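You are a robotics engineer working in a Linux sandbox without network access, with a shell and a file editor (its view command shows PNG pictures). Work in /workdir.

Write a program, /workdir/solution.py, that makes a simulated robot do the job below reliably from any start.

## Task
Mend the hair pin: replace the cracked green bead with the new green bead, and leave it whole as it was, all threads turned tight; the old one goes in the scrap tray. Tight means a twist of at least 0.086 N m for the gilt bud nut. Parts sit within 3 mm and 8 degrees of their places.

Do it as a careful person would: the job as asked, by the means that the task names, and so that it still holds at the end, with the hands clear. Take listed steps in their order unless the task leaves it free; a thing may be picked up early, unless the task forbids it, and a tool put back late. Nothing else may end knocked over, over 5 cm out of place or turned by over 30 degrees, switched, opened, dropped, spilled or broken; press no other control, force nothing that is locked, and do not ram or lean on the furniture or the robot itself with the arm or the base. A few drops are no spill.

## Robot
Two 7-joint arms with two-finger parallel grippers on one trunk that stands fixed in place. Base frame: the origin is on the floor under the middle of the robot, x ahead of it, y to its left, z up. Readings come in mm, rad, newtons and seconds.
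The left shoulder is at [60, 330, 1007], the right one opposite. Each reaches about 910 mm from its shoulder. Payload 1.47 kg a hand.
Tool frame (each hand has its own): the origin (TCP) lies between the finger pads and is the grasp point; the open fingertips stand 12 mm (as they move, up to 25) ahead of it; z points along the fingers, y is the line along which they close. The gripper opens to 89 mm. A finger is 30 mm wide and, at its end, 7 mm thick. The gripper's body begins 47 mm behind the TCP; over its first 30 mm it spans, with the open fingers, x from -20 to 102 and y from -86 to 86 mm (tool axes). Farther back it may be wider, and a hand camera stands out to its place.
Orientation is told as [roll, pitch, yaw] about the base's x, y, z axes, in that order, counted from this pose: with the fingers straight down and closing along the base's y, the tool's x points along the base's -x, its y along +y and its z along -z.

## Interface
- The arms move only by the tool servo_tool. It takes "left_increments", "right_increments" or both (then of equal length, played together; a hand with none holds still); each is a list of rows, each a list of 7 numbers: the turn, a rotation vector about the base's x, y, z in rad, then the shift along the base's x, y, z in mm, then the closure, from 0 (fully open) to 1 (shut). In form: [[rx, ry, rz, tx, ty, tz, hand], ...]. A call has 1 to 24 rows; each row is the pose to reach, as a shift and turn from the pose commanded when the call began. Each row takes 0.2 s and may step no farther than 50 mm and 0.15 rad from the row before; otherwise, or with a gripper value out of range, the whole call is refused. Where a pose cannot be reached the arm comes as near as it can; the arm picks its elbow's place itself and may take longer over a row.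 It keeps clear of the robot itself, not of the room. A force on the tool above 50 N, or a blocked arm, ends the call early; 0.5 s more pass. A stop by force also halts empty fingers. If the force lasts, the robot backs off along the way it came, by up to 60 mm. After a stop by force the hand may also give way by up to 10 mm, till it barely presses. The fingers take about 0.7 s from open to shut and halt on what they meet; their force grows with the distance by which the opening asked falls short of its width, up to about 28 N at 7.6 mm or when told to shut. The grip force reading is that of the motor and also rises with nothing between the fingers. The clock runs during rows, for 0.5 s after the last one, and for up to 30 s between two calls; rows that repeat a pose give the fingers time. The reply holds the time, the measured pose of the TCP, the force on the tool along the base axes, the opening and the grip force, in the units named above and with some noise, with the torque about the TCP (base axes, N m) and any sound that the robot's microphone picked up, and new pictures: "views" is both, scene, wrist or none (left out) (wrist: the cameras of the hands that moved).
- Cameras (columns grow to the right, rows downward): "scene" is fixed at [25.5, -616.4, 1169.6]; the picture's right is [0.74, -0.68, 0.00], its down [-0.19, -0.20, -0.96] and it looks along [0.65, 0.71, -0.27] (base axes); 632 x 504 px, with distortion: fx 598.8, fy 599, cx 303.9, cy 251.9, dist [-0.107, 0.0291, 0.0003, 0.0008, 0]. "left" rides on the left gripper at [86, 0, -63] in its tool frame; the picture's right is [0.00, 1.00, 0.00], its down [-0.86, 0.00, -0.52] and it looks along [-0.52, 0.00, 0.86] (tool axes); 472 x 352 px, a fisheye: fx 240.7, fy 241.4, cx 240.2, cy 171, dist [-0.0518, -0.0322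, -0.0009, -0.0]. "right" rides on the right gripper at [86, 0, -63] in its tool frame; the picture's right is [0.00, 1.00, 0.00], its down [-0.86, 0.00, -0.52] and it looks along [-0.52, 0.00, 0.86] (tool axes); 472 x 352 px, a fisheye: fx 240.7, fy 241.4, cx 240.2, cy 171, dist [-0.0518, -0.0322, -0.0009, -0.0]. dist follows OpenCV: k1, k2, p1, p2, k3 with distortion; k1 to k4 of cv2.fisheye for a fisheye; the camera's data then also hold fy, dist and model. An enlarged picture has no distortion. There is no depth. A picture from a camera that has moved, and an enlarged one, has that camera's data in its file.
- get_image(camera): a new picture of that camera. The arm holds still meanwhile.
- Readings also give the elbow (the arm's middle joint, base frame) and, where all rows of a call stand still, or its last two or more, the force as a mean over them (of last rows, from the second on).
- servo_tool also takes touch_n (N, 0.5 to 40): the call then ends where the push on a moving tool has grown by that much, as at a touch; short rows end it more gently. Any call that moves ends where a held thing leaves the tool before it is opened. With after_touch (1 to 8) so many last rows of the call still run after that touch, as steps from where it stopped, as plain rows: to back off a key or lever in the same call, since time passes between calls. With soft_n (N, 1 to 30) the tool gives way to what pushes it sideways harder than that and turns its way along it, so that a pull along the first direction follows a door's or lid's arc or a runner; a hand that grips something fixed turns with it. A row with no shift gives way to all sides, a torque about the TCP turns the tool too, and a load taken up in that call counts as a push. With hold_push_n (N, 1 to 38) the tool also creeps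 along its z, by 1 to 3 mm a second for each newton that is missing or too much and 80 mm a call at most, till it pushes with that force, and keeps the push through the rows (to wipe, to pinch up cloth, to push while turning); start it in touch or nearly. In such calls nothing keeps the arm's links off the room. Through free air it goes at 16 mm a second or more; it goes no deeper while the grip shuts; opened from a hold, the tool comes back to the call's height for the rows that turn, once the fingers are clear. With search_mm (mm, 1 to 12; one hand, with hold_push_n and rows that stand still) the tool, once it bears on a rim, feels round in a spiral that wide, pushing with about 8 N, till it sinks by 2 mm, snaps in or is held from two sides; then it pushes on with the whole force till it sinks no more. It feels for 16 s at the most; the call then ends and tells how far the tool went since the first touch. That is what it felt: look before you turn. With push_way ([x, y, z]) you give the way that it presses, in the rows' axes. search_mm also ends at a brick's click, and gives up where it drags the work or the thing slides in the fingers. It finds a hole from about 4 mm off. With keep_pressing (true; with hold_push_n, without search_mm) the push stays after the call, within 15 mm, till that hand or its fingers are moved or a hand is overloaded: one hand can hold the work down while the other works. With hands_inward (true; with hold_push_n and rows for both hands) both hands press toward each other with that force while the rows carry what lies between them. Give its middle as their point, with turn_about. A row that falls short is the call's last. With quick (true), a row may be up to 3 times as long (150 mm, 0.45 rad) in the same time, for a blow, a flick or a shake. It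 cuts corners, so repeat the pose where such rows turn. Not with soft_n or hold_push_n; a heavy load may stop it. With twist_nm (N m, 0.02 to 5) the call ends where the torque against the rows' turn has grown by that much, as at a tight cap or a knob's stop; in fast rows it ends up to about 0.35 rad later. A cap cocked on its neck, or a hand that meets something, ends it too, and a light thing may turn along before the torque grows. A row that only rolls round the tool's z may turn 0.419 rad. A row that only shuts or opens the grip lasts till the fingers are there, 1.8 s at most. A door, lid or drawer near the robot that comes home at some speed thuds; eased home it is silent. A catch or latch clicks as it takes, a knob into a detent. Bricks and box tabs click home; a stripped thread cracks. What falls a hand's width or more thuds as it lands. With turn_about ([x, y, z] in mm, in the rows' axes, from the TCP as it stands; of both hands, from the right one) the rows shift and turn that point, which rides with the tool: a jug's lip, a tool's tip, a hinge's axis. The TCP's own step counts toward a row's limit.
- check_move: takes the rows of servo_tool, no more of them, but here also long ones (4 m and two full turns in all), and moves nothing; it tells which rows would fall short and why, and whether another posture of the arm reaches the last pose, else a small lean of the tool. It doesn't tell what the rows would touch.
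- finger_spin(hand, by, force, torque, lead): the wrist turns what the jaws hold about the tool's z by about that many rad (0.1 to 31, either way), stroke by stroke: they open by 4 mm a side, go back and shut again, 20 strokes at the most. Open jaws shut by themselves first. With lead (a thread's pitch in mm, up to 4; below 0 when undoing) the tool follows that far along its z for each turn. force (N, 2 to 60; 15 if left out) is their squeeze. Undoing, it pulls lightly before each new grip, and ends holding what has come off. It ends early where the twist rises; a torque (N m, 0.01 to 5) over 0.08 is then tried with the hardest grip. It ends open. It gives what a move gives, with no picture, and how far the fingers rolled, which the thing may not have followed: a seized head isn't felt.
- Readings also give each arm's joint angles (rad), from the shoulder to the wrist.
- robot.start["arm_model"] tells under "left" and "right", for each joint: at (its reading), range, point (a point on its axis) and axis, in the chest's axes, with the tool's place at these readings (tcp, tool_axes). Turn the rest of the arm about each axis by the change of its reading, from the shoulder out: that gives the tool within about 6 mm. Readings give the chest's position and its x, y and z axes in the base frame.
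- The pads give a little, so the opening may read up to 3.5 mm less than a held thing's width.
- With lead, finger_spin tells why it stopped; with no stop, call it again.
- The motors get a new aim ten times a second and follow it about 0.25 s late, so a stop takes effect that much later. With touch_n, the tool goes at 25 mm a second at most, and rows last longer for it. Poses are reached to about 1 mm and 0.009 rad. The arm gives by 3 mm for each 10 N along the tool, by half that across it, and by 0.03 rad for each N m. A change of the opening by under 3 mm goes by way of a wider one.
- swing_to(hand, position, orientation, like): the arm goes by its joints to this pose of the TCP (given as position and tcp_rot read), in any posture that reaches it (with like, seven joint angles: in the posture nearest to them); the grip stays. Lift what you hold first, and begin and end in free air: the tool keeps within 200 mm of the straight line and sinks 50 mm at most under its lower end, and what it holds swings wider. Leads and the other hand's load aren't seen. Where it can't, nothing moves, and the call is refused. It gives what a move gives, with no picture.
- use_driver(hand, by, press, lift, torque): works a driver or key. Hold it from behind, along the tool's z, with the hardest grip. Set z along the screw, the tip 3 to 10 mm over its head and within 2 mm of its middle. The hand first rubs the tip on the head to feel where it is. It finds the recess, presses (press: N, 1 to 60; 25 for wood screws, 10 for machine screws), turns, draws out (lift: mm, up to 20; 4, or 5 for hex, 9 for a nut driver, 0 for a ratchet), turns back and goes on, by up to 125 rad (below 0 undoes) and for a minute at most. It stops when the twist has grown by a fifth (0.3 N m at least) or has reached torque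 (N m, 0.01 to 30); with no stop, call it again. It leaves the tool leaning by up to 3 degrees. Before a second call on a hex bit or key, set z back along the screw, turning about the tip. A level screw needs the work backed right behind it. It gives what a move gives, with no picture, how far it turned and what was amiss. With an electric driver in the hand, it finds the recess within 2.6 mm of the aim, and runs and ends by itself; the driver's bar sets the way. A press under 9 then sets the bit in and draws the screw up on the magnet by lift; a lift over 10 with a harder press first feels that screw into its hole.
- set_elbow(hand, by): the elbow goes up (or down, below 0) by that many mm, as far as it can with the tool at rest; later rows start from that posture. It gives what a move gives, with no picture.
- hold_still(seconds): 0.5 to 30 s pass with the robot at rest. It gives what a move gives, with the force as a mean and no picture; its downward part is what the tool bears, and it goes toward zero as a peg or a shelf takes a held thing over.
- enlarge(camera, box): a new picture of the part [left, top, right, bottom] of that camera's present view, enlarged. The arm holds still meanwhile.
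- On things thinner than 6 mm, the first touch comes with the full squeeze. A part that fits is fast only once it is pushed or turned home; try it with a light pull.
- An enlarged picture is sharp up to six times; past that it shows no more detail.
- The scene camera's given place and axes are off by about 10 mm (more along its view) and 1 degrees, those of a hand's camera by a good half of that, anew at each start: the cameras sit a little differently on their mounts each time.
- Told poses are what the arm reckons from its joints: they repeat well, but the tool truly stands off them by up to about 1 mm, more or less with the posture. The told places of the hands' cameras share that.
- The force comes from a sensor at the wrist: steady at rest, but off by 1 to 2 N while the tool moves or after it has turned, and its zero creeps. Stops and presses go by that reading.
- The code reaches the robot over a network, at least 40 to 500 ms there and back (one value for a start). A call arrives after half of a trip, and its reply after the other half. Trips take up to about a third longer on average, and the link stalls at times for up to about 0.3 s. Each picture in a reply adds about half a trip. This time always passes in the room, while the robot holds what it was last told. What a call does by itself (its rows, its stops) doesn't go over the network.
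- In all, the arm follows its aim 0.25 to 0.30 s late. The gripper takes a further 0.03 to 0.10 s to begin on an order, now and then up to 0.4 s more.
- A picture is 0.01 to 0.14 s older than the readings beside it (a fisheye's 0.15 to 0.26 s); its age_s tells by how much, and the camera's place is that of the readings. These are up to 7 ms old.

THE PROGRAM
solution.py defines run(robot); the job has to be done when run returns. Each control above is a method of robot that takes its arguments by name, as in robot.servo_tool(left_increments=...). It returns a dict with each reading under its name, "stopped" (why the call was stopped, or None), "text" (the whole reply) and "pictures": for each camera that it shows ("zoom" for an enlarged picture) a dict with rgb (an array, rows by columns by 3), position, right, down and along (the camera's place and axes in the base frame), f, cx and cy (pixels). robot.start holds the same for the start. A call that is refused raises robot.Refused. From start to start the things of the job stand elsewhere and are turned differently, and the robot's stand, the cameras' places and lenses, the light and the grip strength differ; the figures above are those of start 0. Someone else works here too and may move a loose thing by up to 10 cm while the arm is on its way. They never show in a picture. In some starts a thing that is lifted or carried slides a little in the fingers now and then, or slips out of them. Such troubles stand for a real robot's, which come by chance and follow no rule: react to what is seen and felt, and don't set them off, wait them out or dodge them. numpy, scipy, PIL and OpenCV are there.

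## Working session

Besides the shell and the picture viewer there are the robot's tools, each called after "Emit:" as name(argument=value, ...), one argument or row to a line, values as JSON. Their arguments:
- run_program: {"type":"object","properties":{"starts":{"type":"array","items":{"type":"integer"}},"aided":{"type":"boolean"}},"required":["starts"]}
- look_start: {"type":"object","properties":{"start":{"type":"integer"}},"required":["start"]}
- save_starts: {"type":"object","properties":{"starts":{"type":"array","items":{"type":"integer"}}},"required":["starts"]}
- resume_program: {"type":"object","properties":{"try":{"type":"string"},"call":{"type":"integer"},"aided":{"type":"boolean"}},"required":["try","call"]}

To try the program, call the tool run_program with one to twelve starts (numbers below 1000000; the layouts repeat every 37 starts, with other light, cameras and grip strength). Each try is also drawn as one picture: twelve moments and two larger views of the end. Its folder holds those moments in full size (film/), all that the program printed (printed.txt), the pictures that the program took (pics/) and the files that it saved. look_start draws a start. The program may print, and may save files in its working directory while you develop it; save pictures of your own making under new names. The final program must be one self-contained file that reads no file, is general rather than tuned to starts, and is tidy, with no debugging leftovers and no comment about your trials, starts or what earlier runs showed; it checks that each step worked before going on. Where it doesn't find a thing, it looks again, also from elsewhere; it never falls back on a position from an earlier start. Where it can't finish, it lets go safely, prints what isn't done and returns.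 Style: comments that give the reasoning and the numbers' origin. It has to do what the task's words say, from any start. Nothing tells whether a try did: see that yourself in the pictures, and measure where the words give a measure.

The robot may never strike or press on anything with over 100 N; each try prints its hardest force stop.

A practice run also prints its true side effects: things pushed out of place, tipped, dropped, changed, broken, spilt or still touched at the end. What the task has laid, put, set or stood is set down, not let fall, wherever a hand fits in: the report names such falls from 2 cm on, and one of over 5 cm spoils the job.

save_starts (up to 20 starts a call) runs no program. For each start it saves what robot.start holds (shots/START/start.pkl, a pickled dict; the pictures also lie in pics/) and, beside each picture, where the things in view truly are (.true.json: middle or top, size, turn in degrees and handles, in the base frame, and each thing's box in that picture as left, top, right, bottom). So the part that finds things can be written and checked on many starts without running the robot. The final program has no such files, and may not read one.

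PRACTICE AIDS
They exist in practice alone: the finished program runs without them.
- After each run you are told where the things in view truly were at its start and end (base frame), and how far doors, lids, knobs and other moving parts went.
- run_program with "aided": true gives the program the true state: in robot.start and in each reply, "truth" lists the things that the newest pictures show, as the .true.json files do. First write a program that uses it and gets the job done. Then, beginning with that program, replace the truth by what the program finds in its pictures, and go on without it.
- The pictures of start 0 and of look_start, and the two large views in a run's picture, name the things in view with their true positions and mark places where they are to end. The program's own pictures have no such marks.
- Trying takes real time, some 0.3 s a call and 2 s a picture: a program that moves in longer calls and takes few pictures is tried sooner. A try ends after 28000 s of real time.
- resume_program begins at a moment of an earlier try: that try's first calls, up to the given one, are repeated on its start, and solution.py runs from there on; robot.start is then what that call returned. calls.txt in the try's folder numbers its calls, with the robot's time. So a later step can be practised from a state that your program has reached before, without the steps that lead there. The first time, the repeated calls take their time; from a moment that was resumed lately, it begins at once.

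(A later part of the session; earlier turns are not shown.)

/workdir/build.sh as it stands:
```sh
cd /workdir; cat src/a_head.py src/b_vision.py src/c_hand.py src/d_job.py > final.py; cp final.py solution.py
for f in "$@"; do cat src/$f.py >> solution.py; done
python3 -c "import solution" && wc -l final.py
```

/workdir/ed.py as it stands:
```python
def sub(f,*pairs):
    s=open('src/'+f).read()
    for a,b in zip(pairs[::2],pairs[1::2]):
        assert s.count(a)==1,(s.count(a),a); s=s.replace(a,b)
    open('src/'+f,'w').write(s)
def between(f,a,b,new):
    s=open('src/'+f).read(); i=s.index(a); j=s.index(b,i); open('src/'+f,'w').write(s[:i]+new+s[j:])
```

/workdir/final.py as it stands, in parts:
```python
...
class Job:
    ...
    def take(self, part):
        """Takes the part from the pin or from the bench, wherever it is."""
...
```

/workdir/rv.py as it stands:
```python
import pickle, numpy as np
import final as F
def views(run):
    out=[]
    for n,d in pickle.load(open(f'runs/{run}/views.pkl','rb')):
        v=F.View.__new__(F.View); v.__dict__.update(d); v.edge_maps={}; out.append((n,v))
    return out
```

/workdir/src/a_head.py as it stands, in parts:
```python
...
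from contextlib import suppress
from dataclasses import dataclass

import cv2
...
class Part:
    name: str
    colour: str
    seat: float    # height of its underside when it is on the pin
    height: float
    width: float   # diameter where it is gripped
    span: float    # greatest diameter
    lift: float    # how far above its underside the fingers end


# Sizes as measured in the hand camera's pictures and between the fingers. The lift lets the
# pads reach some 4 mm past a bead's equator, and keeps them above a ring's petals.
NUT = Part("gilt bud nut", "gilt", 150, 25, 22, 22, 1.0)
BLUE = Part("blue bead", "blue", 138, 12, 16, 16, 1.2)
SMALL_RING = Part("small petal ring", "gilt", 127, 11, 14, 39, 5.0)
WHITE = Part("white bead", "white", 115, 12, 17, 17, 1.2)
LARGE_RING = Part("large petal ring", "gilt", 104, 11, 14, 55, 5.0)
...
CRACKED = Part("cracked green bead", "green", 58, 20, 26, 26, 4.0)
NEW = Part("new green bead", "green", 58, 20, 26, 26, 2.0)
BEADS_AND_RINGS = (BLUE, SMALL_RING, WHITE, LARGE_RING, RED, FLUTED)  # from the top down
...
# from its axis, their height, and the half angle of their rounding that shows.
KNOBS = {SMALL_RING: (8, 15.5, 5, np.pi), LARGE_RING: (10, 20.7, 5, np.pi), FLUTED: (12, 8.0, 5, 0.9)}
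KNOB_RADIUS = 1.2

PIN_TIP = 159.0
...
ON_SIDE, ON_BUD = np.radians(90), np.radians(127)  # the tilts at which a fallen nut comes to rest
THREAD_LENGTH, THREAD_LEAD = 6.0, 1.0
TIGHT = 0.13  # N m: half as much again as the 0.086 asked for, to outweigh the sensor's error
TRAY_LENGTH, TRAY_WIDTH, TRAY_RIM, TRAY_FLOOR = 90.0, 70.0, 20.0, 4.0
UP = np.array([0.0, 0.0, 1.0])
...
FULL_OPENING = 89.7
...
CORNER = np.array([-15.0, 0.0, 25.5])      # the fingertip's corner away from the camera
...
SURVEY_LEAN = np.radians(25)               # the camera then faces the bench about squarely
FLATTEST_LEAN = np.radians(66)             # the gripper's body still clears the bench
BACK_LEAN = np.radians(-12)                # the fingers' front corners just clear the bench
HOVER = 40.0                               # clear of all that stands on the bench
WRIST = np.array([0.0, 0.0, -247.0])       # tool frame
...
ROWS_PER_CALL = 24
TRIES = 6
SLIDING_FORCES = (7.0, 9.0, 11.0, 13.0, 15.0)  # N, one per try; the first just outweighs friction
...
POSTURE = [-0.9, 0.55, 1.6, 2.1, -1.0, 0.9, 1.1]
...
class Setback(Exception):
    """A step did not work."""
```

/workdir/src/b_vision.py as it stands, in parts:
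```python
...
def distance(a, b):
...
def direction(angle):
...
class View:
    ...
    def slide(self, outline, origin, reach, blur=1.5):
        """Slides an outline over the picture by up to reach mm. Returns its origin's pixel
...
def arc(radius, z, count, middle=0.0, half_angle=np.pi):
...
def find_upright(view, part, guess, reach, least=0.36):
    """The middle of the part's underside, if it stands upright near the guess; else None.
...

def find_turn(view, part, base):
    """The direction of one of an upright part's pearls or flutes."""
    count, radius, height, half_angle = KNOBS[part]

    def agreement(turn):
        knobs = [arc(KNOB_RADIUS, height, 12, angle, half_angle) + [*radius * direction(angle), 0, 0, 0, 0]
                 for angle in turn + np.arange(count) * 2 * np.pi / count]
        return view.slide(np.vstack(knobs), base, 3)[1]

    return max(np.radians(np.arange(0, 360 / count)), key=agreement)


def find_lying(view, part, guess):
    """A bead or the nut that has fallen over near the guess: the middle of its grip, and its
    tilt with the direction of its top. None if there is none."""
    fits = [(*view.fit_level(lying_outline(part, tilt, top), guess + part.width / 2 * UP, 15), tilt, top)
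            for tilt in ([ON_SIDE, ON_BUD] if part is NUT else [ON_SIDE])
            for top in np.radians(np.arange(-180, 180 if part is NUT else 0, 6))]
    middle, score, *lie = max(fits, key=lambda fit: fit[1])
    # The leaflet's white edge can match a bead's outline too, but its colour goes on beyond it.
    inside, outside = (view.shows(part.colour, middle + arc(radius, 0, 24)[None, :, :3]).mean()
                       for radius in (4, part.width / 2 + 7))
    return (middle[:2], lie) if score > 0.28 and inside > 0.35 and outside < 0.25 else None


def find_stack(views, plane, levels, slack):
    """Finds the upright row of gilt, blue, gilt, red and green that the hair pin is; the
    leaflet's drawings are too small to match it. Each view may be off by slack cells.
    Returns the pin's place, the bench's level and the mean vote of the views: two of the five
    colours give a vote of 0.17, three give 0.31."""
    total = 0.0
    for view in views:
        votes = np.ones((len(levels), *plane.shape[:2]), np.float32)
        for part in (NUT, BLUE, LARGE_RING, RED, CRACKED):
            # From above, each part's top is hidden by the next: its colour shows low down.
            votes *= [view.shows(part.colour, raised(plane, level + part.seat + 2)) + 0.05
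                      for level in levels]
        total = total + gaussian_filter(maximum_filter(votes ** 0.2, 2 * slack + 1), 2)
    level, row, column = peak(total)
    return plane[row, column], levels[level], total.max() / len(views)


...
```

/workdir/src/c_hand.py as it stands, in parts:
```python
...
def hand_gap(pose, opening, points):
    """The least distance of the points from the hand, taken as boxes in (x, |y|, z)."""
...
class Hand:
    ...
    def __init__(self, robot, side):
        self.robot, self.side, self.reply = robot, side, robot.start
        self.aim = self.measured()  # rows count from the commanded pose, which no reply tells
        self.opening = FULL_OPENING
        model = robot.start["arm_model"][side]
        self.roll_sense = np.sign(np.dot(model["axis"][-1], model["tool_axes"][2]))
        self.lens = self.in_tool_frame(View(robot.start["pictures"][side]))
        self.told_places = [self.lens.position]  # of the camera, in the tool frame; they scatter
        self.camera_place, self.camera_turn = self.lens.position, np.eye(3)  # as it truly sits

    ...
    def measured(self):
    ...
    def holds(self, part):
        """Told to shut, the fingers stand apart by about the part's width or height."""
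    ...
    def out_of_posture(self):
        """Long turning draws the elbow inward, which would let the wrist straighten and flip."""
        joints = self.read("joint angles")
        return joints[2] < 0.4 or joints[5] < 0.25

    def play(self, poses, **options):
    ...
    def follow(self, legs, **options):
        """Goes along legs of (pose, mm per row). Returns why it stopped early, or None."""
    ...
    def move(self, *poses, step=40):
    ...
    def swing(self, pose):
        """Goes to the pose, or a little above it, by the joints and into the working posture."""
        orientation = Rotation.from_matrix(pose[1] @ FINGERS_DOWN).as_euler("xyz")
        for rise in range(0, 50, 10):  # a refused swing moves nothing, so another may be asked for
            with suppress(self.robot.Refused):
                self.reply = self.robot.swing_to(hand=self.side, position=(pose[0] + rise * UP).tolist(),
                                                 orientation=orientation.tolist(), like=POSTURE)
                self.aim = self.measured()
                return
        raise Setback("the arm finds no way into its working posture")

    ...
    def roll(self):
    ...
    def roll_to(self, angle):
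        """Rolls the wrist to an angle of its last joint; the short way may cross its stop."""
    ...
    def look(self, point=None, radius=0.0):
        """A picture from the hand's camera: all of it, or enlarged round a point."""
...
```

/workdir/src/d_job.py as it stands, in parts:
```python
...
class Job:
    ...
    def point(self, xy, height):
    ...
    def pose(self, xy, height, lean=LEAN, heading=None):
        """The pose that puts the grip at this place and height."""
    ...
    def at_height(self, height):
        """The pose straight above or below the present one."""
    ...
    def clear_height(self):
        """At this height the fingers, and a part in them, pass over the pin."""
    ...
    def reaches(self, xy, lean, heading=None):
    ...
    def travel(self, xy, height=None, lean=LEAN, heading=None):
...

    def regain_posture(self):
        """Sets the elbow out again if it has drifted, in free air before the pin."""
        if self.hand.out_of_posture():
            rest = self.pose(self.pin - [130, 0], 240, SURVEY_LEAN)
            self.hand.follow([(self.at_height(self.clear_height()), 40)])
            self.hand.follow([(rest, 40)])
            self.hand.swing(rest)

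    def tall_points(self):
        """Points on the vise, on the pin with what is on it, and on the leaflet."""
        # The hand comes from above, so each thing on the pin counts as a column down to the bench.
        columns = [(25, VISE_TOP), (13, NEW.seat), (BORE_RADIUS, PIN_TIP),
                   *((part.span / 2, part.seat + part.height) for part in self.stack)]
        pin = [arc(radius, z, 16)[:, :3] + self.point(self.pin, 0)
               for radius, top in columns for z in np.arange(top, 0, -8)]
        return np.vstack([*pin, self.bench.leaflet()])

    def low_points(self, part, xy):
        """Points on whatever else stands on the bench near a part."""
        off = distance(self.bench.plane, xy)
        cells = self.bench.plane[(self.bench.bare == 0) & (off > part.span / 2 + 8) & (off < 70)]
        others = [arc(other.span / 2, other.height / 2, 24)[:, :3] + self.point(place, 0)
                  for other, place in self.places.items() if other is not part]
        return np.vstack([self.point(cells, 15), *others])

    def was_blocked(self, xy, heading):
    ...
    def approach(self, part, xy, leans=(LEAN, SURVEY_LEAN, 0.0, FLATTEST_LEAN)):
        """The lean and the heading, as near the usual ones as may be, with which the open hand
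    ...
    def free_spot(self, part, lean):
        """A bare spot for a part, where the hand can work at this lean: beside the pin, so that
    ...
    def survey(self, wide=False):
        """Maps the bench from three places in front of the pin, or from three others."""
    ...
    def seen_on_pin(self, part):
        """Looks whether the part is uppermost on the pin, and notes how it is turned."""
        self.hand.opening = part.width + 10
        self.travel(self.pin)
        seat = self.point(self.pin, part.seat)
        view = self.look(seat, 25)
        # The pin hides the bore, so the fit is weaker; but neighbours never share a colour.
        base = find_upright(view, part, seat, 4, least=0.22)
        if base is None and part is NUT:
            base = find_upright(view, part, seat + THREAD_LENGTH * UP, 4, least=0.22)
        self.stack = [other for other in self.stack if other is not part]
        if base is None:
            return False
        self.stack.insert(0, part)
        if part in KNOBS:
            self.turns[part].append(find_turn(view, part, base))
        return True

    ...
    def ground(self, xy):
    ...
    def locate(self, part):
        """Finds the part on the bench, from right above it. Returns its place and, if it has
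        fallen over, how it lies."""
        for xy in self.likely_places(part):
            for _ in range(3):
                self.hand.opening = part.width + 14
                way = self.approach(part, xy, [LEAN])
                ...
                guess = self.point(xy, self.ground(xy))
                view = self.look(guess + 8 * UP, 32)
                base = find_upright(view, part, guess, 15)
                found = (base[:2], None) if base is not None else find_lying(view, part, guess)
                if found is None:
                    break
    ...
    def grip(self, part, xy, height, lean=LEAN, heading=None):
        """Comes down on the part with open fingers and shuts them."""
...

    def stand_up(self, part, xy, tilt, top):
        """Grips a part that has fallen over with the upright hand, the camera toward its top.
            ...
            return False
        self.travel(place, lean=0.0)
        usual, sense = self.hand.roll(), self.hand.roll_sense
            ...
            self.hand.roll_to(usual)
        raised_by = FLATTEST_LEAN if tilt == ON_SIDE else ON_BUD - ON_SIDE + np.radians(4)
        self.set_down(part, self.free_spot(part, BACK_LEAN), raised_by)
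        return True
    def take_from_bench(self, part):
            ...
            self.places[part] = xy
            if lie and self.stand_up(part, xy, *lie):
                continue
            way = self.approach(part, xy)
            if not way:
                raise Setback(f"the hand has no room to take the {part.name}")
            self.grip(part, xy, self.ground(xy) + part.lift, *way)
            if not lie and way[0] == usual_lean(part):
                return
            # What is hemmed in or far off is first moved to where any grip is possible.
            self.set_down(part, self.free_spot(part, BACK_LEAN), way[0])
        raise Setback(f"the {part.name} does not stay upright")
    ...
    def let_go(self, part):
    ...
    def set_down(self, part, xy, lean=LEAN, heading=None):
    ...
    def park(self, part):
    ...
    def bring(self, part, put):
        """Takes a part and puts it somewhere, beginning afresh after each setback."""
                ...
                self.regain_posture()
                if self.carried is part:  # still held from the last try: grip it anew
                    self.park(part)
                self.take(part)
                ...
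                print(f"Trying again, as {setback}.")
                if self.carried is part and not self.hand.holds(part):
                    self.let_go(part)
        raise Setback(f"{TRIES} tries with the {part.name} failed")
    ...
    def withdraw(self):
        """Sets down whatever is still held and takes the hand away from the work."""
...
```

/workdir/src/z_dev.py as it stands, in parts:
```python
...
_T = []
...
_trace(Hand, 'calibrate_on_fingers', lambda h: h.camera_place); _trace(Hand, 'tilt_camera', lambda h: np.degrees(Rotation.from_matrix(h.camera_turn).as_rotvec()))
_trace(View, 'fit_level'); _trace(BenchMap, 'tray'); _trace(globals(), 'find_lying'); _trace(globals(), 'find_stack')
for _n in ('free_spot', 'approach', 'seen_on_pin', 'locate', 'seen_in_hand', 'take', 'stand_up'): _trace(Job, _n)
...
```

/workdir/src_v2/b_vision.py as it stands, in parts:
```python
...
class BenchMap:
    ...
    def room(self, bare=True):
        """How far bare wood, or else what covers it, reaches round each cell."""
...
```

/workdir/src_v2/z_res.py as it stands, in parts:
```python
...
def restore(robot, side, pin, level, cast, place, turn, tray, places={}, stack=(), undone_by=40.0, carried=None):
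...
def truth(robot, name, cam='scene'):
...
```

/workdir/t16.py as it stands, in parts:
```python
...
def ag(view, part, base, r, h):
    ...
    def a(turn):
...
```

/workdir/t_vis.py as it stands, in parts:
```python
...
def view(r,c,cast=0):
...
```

```bash
cd /workdir && cp -r src src_v3 && cat > e5.py <<'E'
from ed import *
sub('a_head.py',
'from dataclasses import dataclass\n','from dataclasses import dataclass, field, replace\n',
'''    seat: float    # height of its underside when it is on the pin
    height: float
    width: float   # diameter where it is gripped
    span: float    # greatest diameter
    lift: float    # how far above its underside the fingers end
''','''    seat: float                          # height of its underside when it is on the pin
    height: float
    width: float = field(compare=False)  # diameter where it is gripped
    span: float                          # greatest diameter
    lift: float = field(compare=False)   # how far above its underside the fingers end

    def by_its_rim(self):
        """The same part with another grip: a ring that lies upside down hides its hub."""
        return replace(self, width=self.span, lift=0.7)
''',
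'''KNOB_RADIUS = 1.2
''','''KNOB_RADIUS = 1.2  # from beneath, a pearl shows through its petal at half this size
''',
'''THREAD_LENGTH, THREAD''','''UPSIDE_DOWN = np.radians(180)                      # and that of a ring
THREAD_LENGTH, THREAD''',
'''HOVER = 40.0 ''','''FULL_BACK_LEAN = np.radians(-35)           # the camera, now underneath, still clears the bench
HOVER = 40.0 ''',
'TRIES = 6','TRIES = 8')
between('b_vision.py','def find_turn','def find_lying','''def fit_knobs(view, part, base, size=KNOB_RADIUS):
    """How well a part's pearls or flutes fit at this size, and the direction of one of them."""
    count, radius, height, half_angle = KNOBS[part]

    def agreement(turn):
        knobs = [arc(size, height, 12, angle, half_angle) + [*radius * direction(angle), 0, 0, 0, 0]
                 for angle in turn + np.arange(count) * 2 * np.pi / count]
        return view.slide(np.vstack(knobs), base, 3)[1]

    return max((agreement(turn), turn) for turn in np.radians(np.arange(0, 360 / count)))


''')
sub('b_vision.py','''def find_stack(''','''def find_loose(view, part, guess):
    """A loose part near the guess: its place and, unless it is upright, its tilt with the
    direction of its top or of a petal. None if it is not there."""
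    base = find_upright(view, part, guess, 15)
    if part not in (SMALL_RING, LARGE_RING):
        return find_lying(view, part, guess) if base is None else (base[:2], None)
    if base is None:
        return None
    # A ring's hub looks alike from both sides, but its pearls do not.
    underside, petal = fit_knobs(view, part, base, KNOB_RADIUS / 2)
    return base[:2], (UPSIDE_DOWN, petal) if underside > fit_knobs(view, part, base)[0] + 0.1 else None


def find_stack(''')
sub('c_hand.py',
'''        self.opening = FULL_OPENING
        model''','''        self.opening = FULL_OPENING
        self.stuck = False          # whether it has fallen short since it was last set right
        model''',
'''        return joints[2] < 0.4 or joints[5] < 0.25
''','''        return self.stuck or joints[2] < 0.4 or joints[5] < 0.25

    def wound_up(self):
        """From here the short way to a working pose might lead into the wrist's stop."""
        return abs(self.roll() - POSTURE[-1]) > 2.2
''',
'''            self.aim = self.measured()
            return stopped or''','''            self.aim = self.measured()
            self.stuck |= not stopped
            return stopped or''',
'''like=POSTURE)
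                self.aim = self.measured()
''','''like=POSTURE)
                self.aim, self.stuck = self.measured(), False
''')
between('d_job.py','    def regain_posture','    def tall_points','''    def regain_posture(self):
        """Unwinds the wrist, and sets the elbow out again in free air before the pin, if need be."""
        if self.hand.wound_up():
            with suppress(Setback):
                self.hand.move(self.at_height(self.clear_height()))
                self.hand.roll_to(POSTURE[-1])
        if self.hand.out_of_posture():
            rest = self.pose(self.pin - [130, 0], 240, SURVEY_LEAN)
            self.hand.follow([(self.at_height(self.clear_height()), 40)])
            self.hand.follow([(rest, 40)])
            self.hand.swing(rest)

''')
sub('d_job.py',
'''        """Points on whatever else stands on the bench near a part."""''','''        """Points on the tray, on the other parts and on whatever else stands near a part."""''',
'''        return np.vstack([self.point(cells, 15), *others])''','''        tray = [arc(radius, TRAY_RIM, 24)[:, :3] + self.point(self.tray, 0)
                for radius in (TRAY_WIDTH / 4, TRAY_LENGTH / 2) if distance(xy, self.tray) > TRAY_LENGTH]
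        return np.vstack([self.point(cells, 15), *others, *tray])''',
'self.turns[part].append(find_turn(view, part, base))','self.turns[part].append(fit_knobs(view, part, base)[1])',
'''                view = self.look(guess + 8 * UP, 32)
                base = find_upright(view, part, guess, 15)
                found = (base[:2], None) if base is not None else find_lying(view, part, guess)
''','''                found = find_loose(self.look(guess + 8 * UP, 32), part, guess)
''',
'for other, place in self.places.items() if other is not part]\n        tray','for other, place in self.places.items() if other != part]\n        tray',
'''                if self.carried is part:  # still held from the last try: grip it anew
                    self.park(part)''','''                if self.carried is not None:  # still held from the last try: grip it anew
                    self.park(self.carried)''',
'''                if self.carried is part and not self.hand.holds(part):
                    self.let_go(part)''','''                if self.carried is not None and not self.hand.holds(part):
                    self.let_go(part)''')
between('d_job.py','    def stand_up','        self.travel(place, lean=0.0)','''    def righting_grips(self, part, xy, tilt, toward):
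        """The grips from which leaning the hand raises a fallen part's top, the handiest first:
        each one's place, height, lean and heading."""
        if tilt == UPSIDE_DOWN:
            # The fingers' front corners, 11 mm ahead of their middle, take two opposite petals.
            # From here to the flattest lean is 101 degrees, so the ring tips over its edge.
            headings = toward + np.pi / 2 + np.linspace(0, 2 * np.pi, KNOBS[part][0], endpoint=False)
            height = self.ground(xy) + part.lift + CORNER[0] * np.sin(FULL_BACK_LEAN)
            return [(xy - 11 * direction(heading), height, FULL_BACK_LEAN, heading)
                    for heading in sorted(headings, key=np.cos)]
        # The nut has a narrow foot and must come nearer to upright, so the hand begins leaning back.
        lean = BACK_LEAN if part is NUT and tilt == ON_SIDE else 0.0
        height = self.ground(xy) + part.width / 2 - 5 + 9 * np.sin(lean)
        headings = [toward] if part is NUT else sorted([toward, toward + np.pi], key=np.cos, reverse=True)
        # The part goes near the pads' rear corner, which is the lowest once the hand leans.
        return [(xy + 8.5 * direction(heading), height, lean, heading) for heading in headings]

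    def stand_up(self, part, xy, tilt, toward):
        """Grips a part that has fallen over, and raises its top so far that it settles on its
        underside; a nut that lies on its bud is first laid on its side. False if the hand has
        no room."""
        around = np.vstack([self.tall_points(), self.low_points(part, xy)])
        for place, height, lean, heading in self.righting_grips(part, xy, tilt, toward):
            gap = hand_gap(self.pose(place, height, lean, heading), part.width + 10, around)
            in_reach = self.reaches(place, 0.0) and self.reaches(place, lean, heading)
            if gap > 3 and in_reach and not self.was_blocked(place, heading):
                break
        else:
            return False
''')
sub('d_job.py','''        raised_by = FLATTEST_LEAN if tilt == ON_SIDE else ON_BUD - ON_SIDE + np.radians(4)
''','''        raised_by = ON_BUD - ON_SIDE + np.radians(4) if tilt == ON_BUD else FLATTEST_LEAN
''',
'''            if lie and self.stand_up(part, xy, *lie):
                continue
            way = self.approach(part, xy)
            if not way:
                raise Setback(f"the hand has no room to take the {part.name}")
            self.grip(part, xy, self.ground(xy) + part.lift, *way)
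''','''            held = part.by_its_rim() if lie and lie[0] == UPSIDE_DOWN else part
            if lie and self.stand_up(held, xy, *lie):
                continue
            # Upright, the fingers' whole width comes down to the petals, however these point.
            way = self.approach(part, xy) if held is part else self.approach(held, xy, [0.0, SURVEY_LEAN])
            if not way:
                raise Setback(f"the hand has no room to take the {part.name}")
            self.grip(held, xy, self.ground(xy) + held.lift, *way)
''','''            self.set_down(part, self.free_spot(part, BACK_LEAN), way[0])''','''            self.set_down(held, self.free_spot(held, BACK_LEAN), way[0])''')
E
python3 e5.py && sed -i "s/_trace(globals(), 'find_lying')/_trace(globals(), 'find_loose'); _trace(globals(), 'fit_knobs')/" src/z_dev.py && cat > src/x12.py <<'E'
def _run(robot):
    j = restore(robot, *S46, stack=(*BEADS_AND_RINGS, NEW), carried=NUT, places={CRACKED: [691, -177]}); h = j.hand
    j.set_down(NUT, np.array([560., -130.]), 0.0)
    j.survey(); j.overview = j.bench
    for part in (BLUE, SMALL_RING, WHITE, LARGE_RING):
        j.bring(part, j.park)
        if part in KNOBS:
            for k in range(2):
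                try:
                    j.regain_posture(); xy, lie = j.locate(part)
                    if lie is None:
                        b = j.point(xy, 0); t = fit_knobs(j.look(b + 8 * UP, 32), part, b)[1]
                        j.stand_up(part.by_its_rim(), xy, UPSIDE_DOWN, t)
                    _T.append('LAID %s %s' % (part.name, truth(robot, part.name, 'left'),))
                    j.bring(part, j.park)
                except Setback as e: print(e)
                _T.append('DONE %s' % (truth(robot, part.name, 'left'),))
    j.withdraw()
_lg = Job.let_go
def _lg2(s, part):
    if part.width > 30:
        s.look(); _T.append('BEFORE LETGO %s' % (truth(s.robot, part.name),))
    _lg(s, part)
Job.let_go = _lg2
E
sh build.sh z_dev z_res x12
```

```text
1280 final.py
```

Emit:
resume_program(
  try="009_start46",
  call=217,
  aided=true,
)

```text
start 46: the program ran to its end; ended at 946 s after 210 calls; force stops 0; side effects: none; picture: runs/049_start46/film.png
truly, at the start (base frame, mm): gilt foot cup middle [675.0, 20.0, 773.0], turned -90.0 degrees; new green bead middle [673.0, 319.0, 730.0], turned -165.0 degrees; fluted gilt bead middle [675.0, 20.0, 803.0], turned -90.0 degrees; red bead middle [675.0, 20.0, 816.0], turned -90.0 degrees; large petal ring middle [675.0, 20.0, 829.0], turned -90.0 degrees; white bead middle [675.0, 20.0, 841.0], turned -90.0 degrees; small petal ring middle [675.0, 20.0, 852.0], turned -90.0 degrees; blue bead middle [675.0, 20.0, 864.0], turned -90.0 degrees; gilt bud nut middle [675.0, 20.0, 882.0], turned -90.0 degrees; cracked green bead middle [675.0, 20.0, 788.0], turned -90.0 degrees; pin scrap top [690.0, -180.0, 724.0], turned -90.0 degrees
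truly, at the end (base frame, mm): gilt foot cup middle [675.0, 20.0, 773.0], turned -89.0 degrees; new green bead middle [675.0, 20.0, 788.0], turned 159.0 degrees; fluted gilt bead middle [675.0, 20.0, 803.0], turned -86.0 degrees; red bead middle [675.0, 20.0, 816.0], turned -90.0 degrees; large petal ring middle [556.0, 422.0, 725.0], turned 54.0 degrees; white bead middle [645.0, 189.0, 726.0], turned -78.0 degrees; small petal ring middle [662.0, -91.0, 725.0], turned -92.0 degrees; blue bead middle [677.0, 141.0, 726.0], turned -82.0 degrees; gilt bud nut middle [560.0, -130.0, 732.0], turned -100.0 degrees; cracked green bead middle [691.0, -177.0, 734.0], turned -98.0 degrees; pin scrap top [690.0, -180.0, 724.0], turned -90.0 degrees; hair pin leaflet middle [847.0, 25.0, 853.0], turned -91.0 degrees; iron wire spool middle [815.0, 310.0, 738.0], turned -90.0 degrees; steel casting flask middle [705.0, 485.0, 795.0], turned -90.0 degrees; copper wire spool middle [810.0, 395.0, 738.0], turned -90.0 degrees; vice screw bar middle [350.0, -625.0, 866.0], turned to 0.0 degrees (shut 0.0, open 200.0)
truly, parts that move: vice screw bar turns from 0 (shut) to 200 (open) degrees: 0 at the start, 0 to 0 on the way, 0 at the end
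Trying again, as something is in the way of the large petal ring.
Trying again, as something is in the way of the large petal ring.
Trying again, as something is in the way of the large petal ring.
Trying again, as something is in the way of the large petal ring.
Trying again, as something is in the way of the large petal ring.
Trying again, as something is in the way of the large petal ring.
Trying again, as something is in the way of the large petal ring.
Trying again, as something is in the way of the large petal ring.
8 tries with the large petal ring failed
```

```bash
cd /workdir && grep -v "fit_level\|approach\|roll_to\|swing\|find_loose\|take(" runs/049_start46/trace.txt | cut -c1-150 | awk '!/truth/ || prev!=$6$7$8$10 {print} /truth/{prev=$6$7$8$10}' | sed -n 18,125p
```

```text
27 623s lower(([664.73, 21.55, 880.06] <a>)) -> 0.24 ([665.3, 21.9, 880.3] F [-0.5, 0.1, 0.0] 24.00 )
28 624s set_fingers(0) -> None ([665.0, 21.1, 880.6] F [-0.6, -1.5, 0.3] 13.90 )
29 truth small petal ring [675.0, 21.0, 891.0] tilt 0 yaw -89.0
29 627s free_spot(small petal ring 0.87) -> [660.59, -91.26] 
30 truth small petal ring [661.0, -91.0, 760.0] tilt 0 yaw -98.0
31 truth small petal ring [661.0, -91.0, 726.0] tilt 0 yaw -98.0
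31 634s lower(([650.88, -89.04, 750.06] <a>)) -> 3.74 ([651.2, -88.7, 753.8] F [0.2, -0.4, 0.1] 13.90 stopped in row 16 (left hand): the force on the 
32 truth small petal ring [662.0, -91.0, 725.0] tilt 0 yaw -97.0
32 636s set_fingers(22) -> None ([651.1, -88.7, 753.7] F [0.2, -0.4, -0.2] 22.10 )
33 638s bring(small petal ring .) -> None (0.23 0.91 0.54 1.58 -1.97 0.58 1.92)
35 639s lower(([651.16, -88.66, 788.06] <a>)) -> -0.16 ([651.4, -89.0, 787.9] F [0.1, 0.1, 0.2] 28.10 )
36 639s fit_knobs(small petal ring [660.93, -90.91, 720.18] 0.60) -> (0.37 0.66) 
36 639s fit_knobs(small petal ring [660.93, -90.91, 720.18]) -> (0.72 0.66) 
36 639s locate(small petal ring) -> ([660.93, -90.91] None) 
37 639s fit_knobs(small petal ring [660.93, -90.91, 720.18]) -> (0.70 0.66) 
37 639s stand_up(small petal ring [660.93, -90.91] 3.14 0.66) -> False 
LAID small petal ring ([662.0, -91.0, 725.0], 0, -97.0)
40 642s lower(([651.16, -88.66, 788.06] <a>)) -> -0.86 ([651.3, -88.8, 787.2] F [0.0, -0.1, 0.0] 28.10 )
41 642s fit_knobs(small petal ring [661.53, -91.09, 720.18] 0.60) -> (0.32 0.66) 
41 642s fit_knobs(small petal ring [661.53, -91.09, 720.18]) -> (0.69 0.66) 
41 642s locate(small petal ring) -> ([661.53, -91.09] None) 
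43 646s lower(([651.89, -88.87, 753.06] <a>)) -> -0.26 ([651.5, -89.1, 752.8] F [0.0, 0.0, 0.2] 23.50 )
44 truth small petal ring [661.0, -91.0, 726.0] tilt 0 yaw -97.0
44 648s set_fingers(0) -> None ([651.3, -89.3, 752.9] F [-0.1, -0.1, 0.6] 13.90 )
44 648s free_spot(small petal ring 0.87) -> [620.59, -131.26] 
45 truth small petal ring [621.0, -132.0, 761.0] tilt 0 yaw -101.0
47 truth small petal ring [622.0, -132.0, 726.0] tilt 0 yaw -101.0
47 658s lower(([611.08, -128.34, 750.06] <a>)) -> 2.64 ([611.7, -129.0, 752.7] F [0.0, -0.2, 0.6] 13.90 stopped in row 16 (left hand): the force on th
48 truth small petal ring [622.0, -132.0, 725.0] tilt 0 yaw -101.0
48 659s set_fingers(22) -> None ([610.9, -127.9, 752.8] F [0.3, 0.1, 0.1] 22.10 )
49 660s bring(small petal ring .) -> None (0.29 0.89 0.55 1.62 -2.00 0.59 1.95)
DONE ([622.0, -132.0, 725.0], 0, -101.0)
52 663s lower(([611.7, -129.04, 788.06] <a>)) -> 0.14 ([611.8, -129.0, 788.2] F [-0.2, 0.2, 0.0] 28.10 )
53 663s fit_knobs(small petal ring [621.49, -131.97, 720.18] 0.60) -> (0.33 0.59) 
53 663s fit_knobs(small petal ring [621.49, -131.97, 720.18]) -> (0.72 0.59) 
53 663s locate(small petal ring) -> ([621.49, -131.97] None) 
54 663s fit_knobs(small petal ring [621.49, -131.97, 720.18]) -> (0.71 0.59) 
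54 663s stand_up(small petal ring [621.49, -131.97] 3.14 0.59) -> False 
LAID small petal ring ([622.0, -132.0, 725.0], 0, -101.0)
57 665s lower(([611.7, -129.04, 788.06] <a>)) -> 0.04 ([611.9, -128.7, 788.1] F [0.1, 0.1, 0.2] 28.10 )
58 665s fit_knobs(small petal ring [621.32, -131.92, 720.18] 0.60) -> (0.34 0.59) 
58 665s fit_knobs(small petal ring [621.32, -131.92, 720.18]) -> (0.71 0.59) 
58 665s locate(small petal ring) -> ([621.32, -131.92] None) 
60 670s lower(([611.88, -128.96, 753.06] <a>)) -> -0.06 ([611.8, -128.3, 753.0] F [0.0, 0.3, 0.0] 24.00 )
61 671s set_fingers(0) -> None ([611.9, -128.4, 753.1] F [0.6, 0.0, 0.3] 13.90 )
61 671s free_spot(small petal ring 0.87) -> [660.59, -91.26] 
62 truth small petal ring [662.0, -91.0, 760.0] tilt 0 yaw -92.0
63 truth small petal ring [661.0, -91.0, 760.0] tilt 0 yaw -92.0
64 truth small petal ring [662.0, -91.0, 726.0] tilt 0 yaw -92.0
64 681s lower(([650.9, -89.02, 750.07] <a>)) -> 3.13 ([651.2, -89.2, 753.2] F [-0.1, -0.3, 0.6] 13.70 stopped in row 17 (left hand): the force on the 
65 truth small petal ring [662.0, -91.0, 725.0] tilt 0 yaw -92.0
65 682s set_fingers(22) -> None ([651.2, -89.3, 753.0] F [-0.2, 0.3, -0.1] 21.60 )
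66 683s bring(small petal ring .) -> None (0.25 0.90 0.51 1.58 -1.96 0.56 1.92)
DONE ([662.0, -91.0, 725.0], 0, -92.0)
68 truth white bead [675.0, 20.0, 841.0] tilt 0 yaw -89.0
69 686s seen_on_pin(white bead) -> True 
72 691s lower(([664.73, 21.55, 864.26] <a>)) -> -0.46 ([665.2, 21.9, 863.8] F [0.3, 0.2, 0.1] 26.90 )
73 truth white bead [675.0, 21.0, 841.0] tilt 0 yaw -91.0
73 692s set_fingers(0) -> None ([665.1, 21.1, 863.9] F [-0.2, -1.8, -0.2] 16.80 )
74 truth white bead [675.0, 21.0, 896.0] tilt 0 yaw -91.0
74 696s free_spot(white bead 0.87) -> [644.59, 188.74] 
75 truth white bead [645.0, 189.0, 765.0] tilt 0 yaw -78.0
76 truth white bead [645.0, 189.0, 726.0] tilt 0 yaw -78.0
76 705s lower(([634.86, 187.25, 746.27] <a>)) -> 2.73 ([635.2, 187.3, 749.0] F [-0.3, -0.1, 0.5] 16.80 stopped in row 18 (left hand): the force on the
77 706s set_fingers(25) -> None ([635.1, 187.3, 749.0] F [-0.1, 0.0, 0.2] 24.70 )
78 707s bring(white bead .) -> None (-0.13 0.54 0.44 2.10 -2.20 0.56 2.36)
79 truth large petal ring [675.0, 20.0, 829.0] tilt 0 yaw -90.0
80 710s fit_knobs(large petal ring [674.8, 21.21, 824.18]) -> (0.51 0.31) 
80 710s seen_on_pin(large petal ring) -> True 
83 715s lower(([664.73, 21.55, 857.06] <a>)) -> 0.14 ([664.4, 21.7, 857.2] F [0.4, 0.0, -0.3] 24.00 )
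84 truth large petal ring [675.0, 20.0, 830.0] tilt 0 yaw -90.0
84 716s set_fingers(0) -> None ([664.4, 21.3, 857.4] F [0.8, -1.0, 0.1] 13.90 )
85 truth large petal ring [675.0, 21.0, 891.0] tilt 0 yaw -90.0
85 720s free_spot(large petal ring 0.87) -> [612.59, -155.26] 
86 truth large petal ring [613.0, -155.0, 760.0] tilt 0 yaw -104.0
87 truth large petal ring [613.0, -156.0, 726.0] tilt 0 yaw -104.0
87 729s lower(([603.3, -151.93, 750.06] <a>)) -> 3.44 ([603.2, -152.3, 753.5] F [0.1, 0.4, 0.9] 13.90 stopped in row 16 (left hand): the force on the 
88 truth large petal ring [613.0, -156.0, 725.0] tilt 0 yaw -104.0
88 730s set_fingers(22) -> None ([603.1, -152.2, 753.4] F [0.2, 0.1, -0.1] 22.10 )
89 731s bring(large petal ring .) -> None (0.36 0.90 0.50 1.57 -1.96 0.56 1.93)
91 733s lower(([603.24, -152.3, 788.06] <a>)) -> 0.04 ([603.3, -152.3, 788.1] F [0.0, 0.0, 0.1] 28.10 )
92 733s fit_knobs(large petal ring [613.56, -155.91, 720.18] 0.60) -> (0.26 0.07) 
92 733s fit_knobs(large petal ring [613.56, -155.91, 720.18]) -> (0.54 0.07) 
92 733s locate(large petal ring) -> ([613.56, -155.91] None) 
93 733s fit_knobs(large petal ring [613.56, -155.91, 720.18]) -> (0.54 0.07) 
93 733s stand_up(large petal ring [613.56, -155.91] 3.14 0.07) -> False 
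LAID large petal ring ([613.0, -156.0, 725.0], 0, -104.0)
96 736s lower(([603.24, -152.3, 788.06] <a>)) -> 0.04 ([603.3, -152.3, 788.1] F [0.0, 0.1, 0.0] 28.10 )
97 736s fit_knobs(large petal ring [613.56, -155.94, 720.18] 0.60) -> (0.26 0.07) 
97 736s fit_knobs(large petal ring [613.56, -155.94, 720.18]) -> (0.53 0.07) 
97 736s locate(large petal ring) -> ([613.56, -155.94] None) 
99 truth large petal ring [614.0, -156.0, 726.0] tilt 0 yaw -104.0
99 741s lower(([604.23, -152.68, 753.06] <a>)) -> -0.26 ([604.4, -152.6, 752.8] F [0.0, 0.2, 0.8] 24.00 )
100 742s set_fingers(0) -> None ([604.1, -152.5, 752.7] F [-0.1, 0.1, 0.5] 13.90 )
100 742s free_spot(large petal ring 0.87) -> [676.59, 236.74] 
101 truth large petal ring [647.0, 48.0, 891.0] tilt 0 yaw -86.0
102 truth large petal ring [677.0, 237.0, 761.0] tilt 1 yaw -71.0
103 truth large petal ring [677.0, 237.0, 726.0] tilt 1 yaw -71.0
103 757s lower(([666.99, 234.56, 750.06] <a>)) -> 2.74 ([667.0, 234.4, 752.8] F [0.6, 0.2, 0.7] 13.90 stopped in row 17 (left hand): the force on the 
104 truth large petal ring [677.0, 237.0, 726.0] tilt 0 yaw -71.0
104 758s set_fingers(22) -> None ([666.9, 234.4, 752.7] F [0.4, 0.3, 0.4] 22.10 )
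105 truth large petal ring [677.0, 237.0, 725.0] tilt 0 yaw -71.0
105 759s bring(large petal ring .) -> None (-0.14 0.57 0.36 2.02 -2.16 0.52 2.34)
DONE ([677.0, 237.0, 725.0], 0, -71.0)
112 776s lower(([667.02, 234.35, 788.06] <a>)) -> -0.26 ([666.5, 234.2, 787.8] F [-0.2, -0.2, -0.3] 28.10 )
113 776s fit_knobs(large petal ring [677.34, 237.43, 720.18] 0.60) -> (0.27 0.02) 
113 776s fit_knobs(large petal ring [677.34, 237.43, 720.18]) -> (0.52 0.02) 
113 776s locate(large petal ring) -> ([677.34, 237.43] None) 
```

```bash
cd /workdir && cat > tv.sh <<'E'
grep -v "fit_level\|approach\|swing\|find_loose\|take(\|fit_knobs\|788\.[0-9]*\] <a>" runs/$1/trace.txt | sed 's/petal ring//; s/stopped in row.*hand):/S/' | cut -c1-130 | awk '!/truth/ || prev!=$4$5$6$8 {print} /truth/{prev=$4$5$6$8}'
E
sh tv.sh 049_start46 | awk '$1>=114 && $1<=150 || /LAID/' | head -50
```

```text
LAID small  ([662.0, -91.0, 725.0], 0, -97.0)
LAID small  ([622.0, -132.0, 725.0], 0, -101.0)
LAID large  ([613.0, -156.0, 725.0], 0, -104.0)
117 787s roll_to(-2.90) -> None (-0.58 1.16 1.47 1.25 -1.14 1.60 -2.78)
120 799s lower(([673.86, 238.45, 750.37] <a>)) -> -0.07 ([674.1, 238.4, 750.3] F [0.1, 0.0, 0.3] 64.80 )
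121 truth large  [680.0, 236.0, 725.0] tilt 0 yaw -71.0
121 800s set_fingers(0) -> None ([674.2, 237.8, 752.6] F [1.0, -0.9, 3.8] 13.70 )
122 truth large  [680.0, 237.0, 884.0] tilt 4 yaw -72.0
123 truth large  [696.0, 229.0, 896.0] tilt 69 yaw 74.0
124 truth large  [698.0, 231.0, 896.0] tilt 70 yaw 86.0
124 809s roll_to(0.77) -> None (-1.10 1.31 1.61 2.00 -1.70 1.02 0.77)
124 809s free_spot(large  -0.21) -> [620.59, 300.74] 
125 truth large  [632.0, 304.0, 783.0] tilt 101 yaw 98.0
126 truth large  [632.0, 304.0, 746.0] tilt 101 yaw 98.0
126 817s lower(([604.35, 295.19, 741.95] <a>)) -> 4.65 ([604.5, 295.1, 746.6] F [0.3, 0.4, 0.8] 13.70 S the force on the tool chan
129 truth large  [597.0, 292.0, 725.0] tilt 180 yaw 74.0
129 818s set_fingers(63) -> None ([604.3, 295.1, 746.4] F [-0.1, -0.1, 0.0] 61.90 )
130 820s stand_up(large  [677.34, 237.43] 3.14 0.02) -> True 
LAID large  ([597.0, 292.0, 725.0], 180, 74.0)
145 850s locate(large ) -> ([597.11, 293.3] None) 
147 truth large  [597.0, 292.0, 726.0] tilt 180 yaw 74.0
147 854s lower(([587.7, 290.23, 753.06] <a>)) -> 2.54 ([588.3, 290.0, 755.6] F [0.2, 0.3, 0.6] 24.00 S the force on the tool chang
148 truth large  [592.0, 309.0, 726.0] tilt 179 yaw 70.0
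149 truth large  [592.0, 309.0, 725.0] tilt 180 yaw 70.0
```

View /workdir/runs/049_start46/film.png

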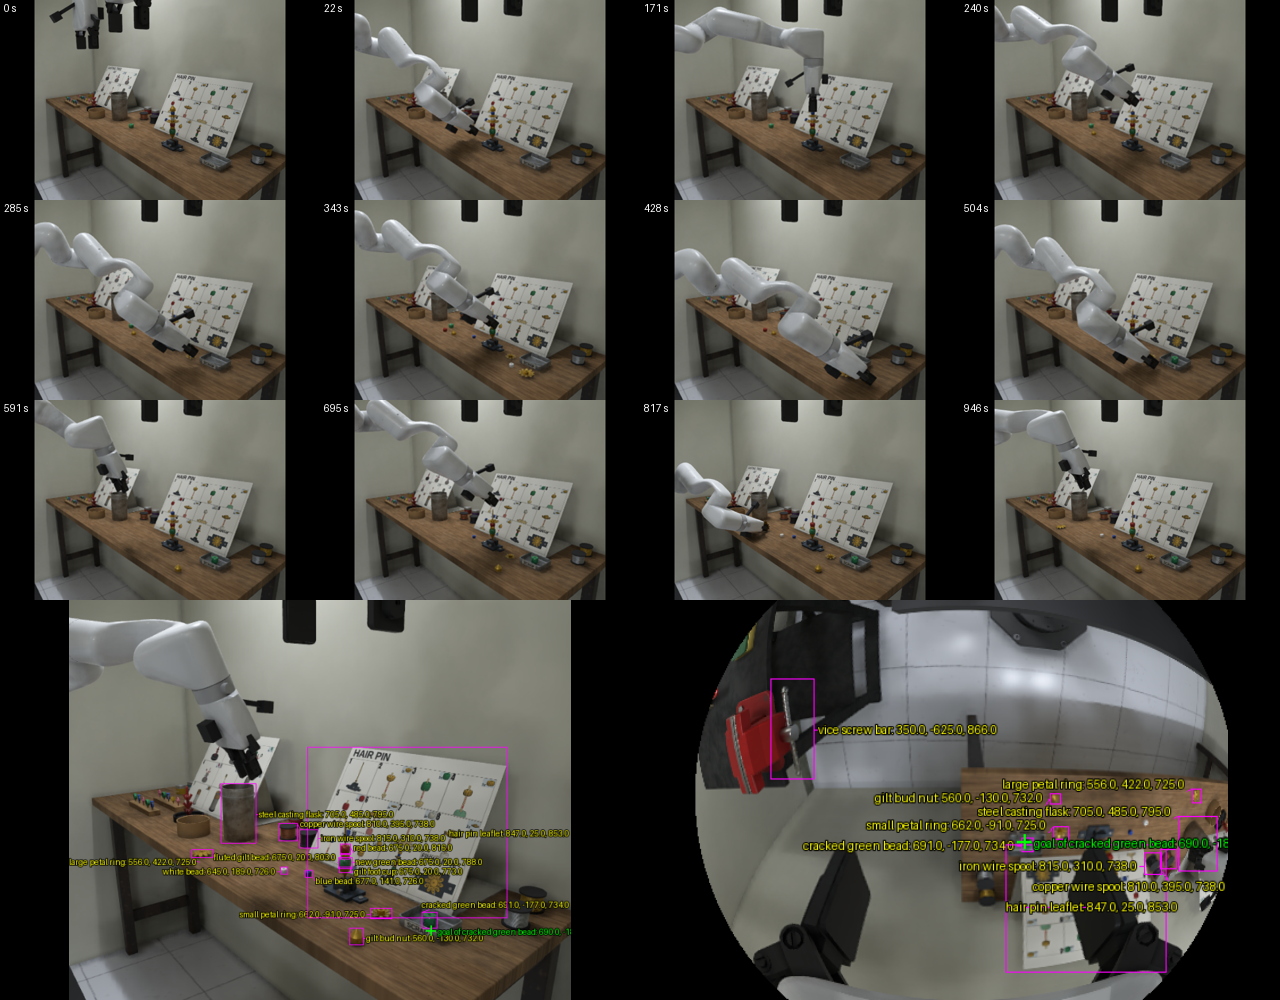

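```bash
cd /workdir && grep "fit_knobs" runs/049_start46/trace.txt | awk '$1>=145' | cut -c1-100 | head -8; cat sv.py; python3 sv.py 049_start46 a.png 127 145 113 54
```

```text
145 850s fit_knobs(large petal ring [597.11, 293.3, 720.18] 0.60) -> (0.18 0.03) 
145 850s fit_knobs(large petal ring [597.11, 293.3, 720.18]) -> (0.18 0.03) 
151 860s fit_knobs(large petal ring [592.22, 309.51, 720.18] 0.60) -> (0.20 0.59) 
151 860s fit_knobs(large petal ring [592.22, 309.51, 720.18]) -> (0.19 0.59) 
154 862s fit_knobs(large petal ring [592.14, 309.34, 720.18] 0.60) -> (0.17 0.59) 
154 862s fit_knobs(large petal ring [592.14, 309.34, 720.18]) -> (0.22 0.59) 
160 872s fit_knobs(large petal ring [587.65, 326.21, 720.18] 0.60) -> (0.21 0.52) 
160 872s fit_knobs(large petal ring [587.65, 326.21, 720.18]) -> (0.18 0.52) 
import rv, cv2, numpy as np, sys
V=dict(rv.views(sys.argv[1])); ims=[]
for n in map(int,sys.argv[3:]):
    im=cv2.resize(V[n].rgb,(320,320)).copy(); cv2.putText(im,str(n),(5,20),0,0.6,(255,255,0),2); ims.append(im)
while len(ims)%4: ims.append(ims[0]*0)
cv2.imwrite('pics/'+sys.argv[2],np.vstack([np.hstack(ims[i:i+4]) for i in range(0,len(ims),4)])[...,::-1])
```

View /workdir/pics/a.png

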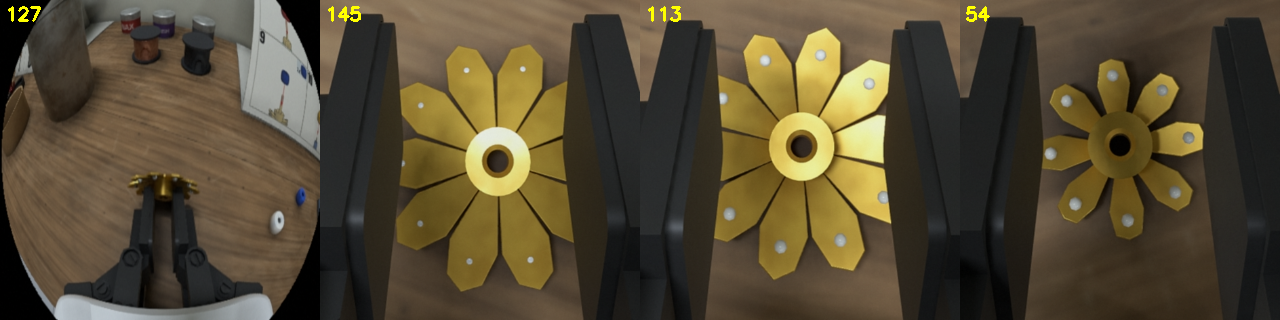

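```bash
cd /workdir && cat > t17.py <<'E'
from t16 import *
V=dict(views('049_start46'))
for l in open('runs/049_start46/trace.txt'):
    m=re.match(r'(\d+) \S+ locate\((\w+) petal ring\) -> \(\[(\S+), (\S+)\]',l)
    if m and int(m[1]) in (36,92,113,145,154,163,172):
        p=F.LARGE_RING if m[2]=='large' else F.SMALL_RING; b=np.array([float(m[3]),float(m[4]),720.18]); v=V[int(m[1])]
        print(m[1],m[2],round(v.position[2]-720.18,1),[[round(ag(v,p,b,r,h),2) for h in (3,5,7,8,9,10,11)] for r in (1.2,0.6)])
import cv2
im=V[127].rgb; cv2.imwrite('pics/a.png',cv2.resize(im[175:235,180:300],None,fx=9,fy=9,interpolation=cv2.INTER_CUBIC)[...,::-1])
E
python3 t17.py; grep -l "ring" shots/0/pics/*.true.json | head -1 | xargs python3 -c "
import json,sys
d=json.load(open(sys.argv[1])); d=d if isinstance(d,list) else d.get('things',d)
print([t for t in d if 'ring' in t['name']])"
```

```text
36 small 177.3 [[0.66, 0.72, 0.73, 0.71, 0.68, 0.63, 0.57], [0.27, 0.37, 0.48, 0.5, 0.5, 0.46, 0.41]]
92 large 178.2 [[0.43, 0.54, 0.54, 0.53, 0.47, 0.41, 0.33], [0.18, 0.26, 0.34, 0.34, 0.33, 0.27, 0.2]]
113 large 177.9 [[0.43, 0.52, 0.54, 0.51, 0.47, 0.4, 0.32], [0.2, 0.27, 0.35, 0.36, 0.34, 0.28, 0.2]]
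145 large 178.2 [[0.17, 0.18, 0.2, 0.19, 0.18, 0.18, 0.18], [0.14, 0.18, 0.44, 0.51, 0.52, 0.5, 0.4]]
154 large 178.0 [[0.14, 0.22, 0.22, 0.21, 0.21, 0.2, 0.2], [0.14, 0.18, 0.54, 0.62, 0.64, 0.58, 0.48]]
163 large 178.2 [[0.16, 0.15, 0.16, 0.16, 0.16, 0.16, 0.15], [0.16, 0.18, 0.43, 0.49, 0.47, 0.41, 0.34]]
[{'name': 'large petal ring', 'centre': [675.0, -30.0, 829.0], 'size': [55.0, 52.0, 11.0], 'yaw': -90.0, 'tilt': 0, 'foot_top_z': [824.0, 835.0], 'box': [165, 222, 190, 238]}, {'name': 'small petal ring', 'centre': [675.0, -30.0, 852.0], 'size': [39.0, 39.0, 11.0], 'yaw': -90.0, 'tilt': 0, 'foot_top_z': [847.0, 858.0], 'box': [167, 232, 185, 243]}]
```

View /workdir/pics/a.png

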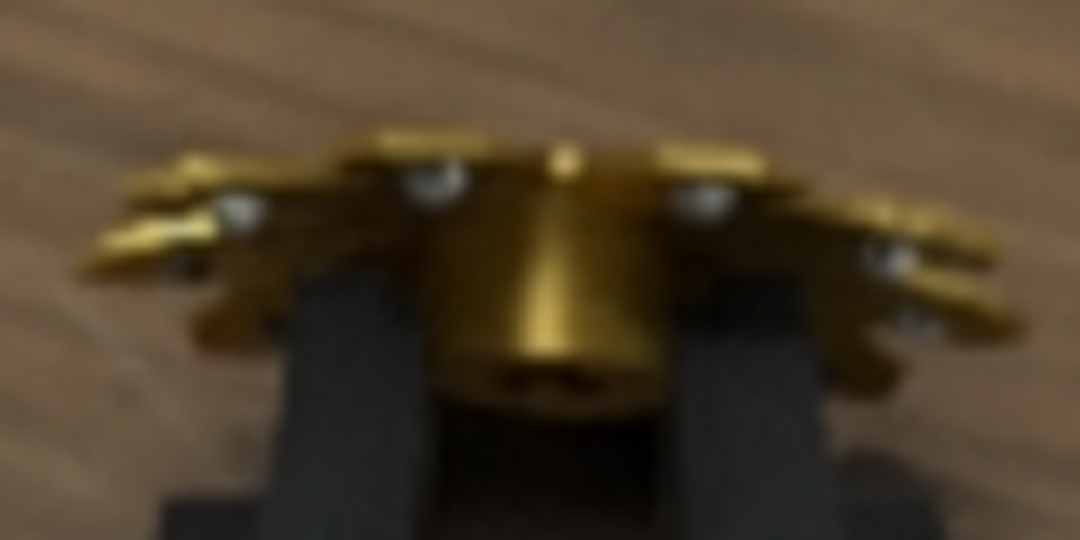

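```bash
cd /workdir && cat > e6.py <<'E'
from ed import *
sub('a_head.py','SMALL_RING: (8, 15.5, 5, np.pi), LARGE_RING: (10, 20.7, 5, np.pi)','SMALL_RING: (8, 15.6, 5, np.pi), LARGE_RING: (10, 20.8, 5, np.pi)',
'''hides its hub."""
        return replace(self, width=self.span, lift=0.7)''','''hides its hub. The
        fingers are aimed into the bench, since so far apart they are shorter by 1 to 3 mm."""
        return replace(self, width=self.span, lift=-0.5)''')
sub('b_vision.py','''but its pearls do not.
    underside, petal = fit_knobs(view, part, base, KNOB_RADIUS / 2)''','''but upside down its pearls look small and lie higher.
    underside, petal = max(fit_knobs(view, part, base + rise * UP, KNOB_RADIUS / 2) for rise in (1.5, 4.0))''')
E
python3 e6.py; cat > src/x12.py <<'E'
def _run(robot):
    j = restore(robot, *S46, stack=(*BEADS_AND_RINGS, NEW), carried=NUT, places={CRACKED: [691, -177]}); h = j.hand
    j.set_down(NUT, np.array([560., -200.]), 0.0)
    j.survey(); j.overview = j.bench
    for part in (BLUE, SMALL_RING, WHITE, LARGE_RING):
        if part not in KNOBS:
            j.bring(part, j.park); continue
        for dest in ([650, 230], [640, -90], [620, 30]):
            try:
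                j.bring(part, lambda p: j.set_down(p, np.array([600., 240.])))
                j.regain_posture(); xy, lie = j.locate(part)
                j.free_spot = lambda *a: np.array(dest, float)
                try: j.stand_up(part, xy, UPSIDE_DOWN, 0.3)
                finally: del j.free_spot
                _T.append('LAID %s %s' % (part.name, truth(robot, part.name, 'left'),))
                j.bring(part, j.park)
            except Setback as e: print(e)
            _T.append('DONE %s' % (truth(robot, part.name, 'left'),))
    j.withdraw()
TRIES = 3
E
sh build.sh z_dev z_res x12
```

```text
1281 final.py
```

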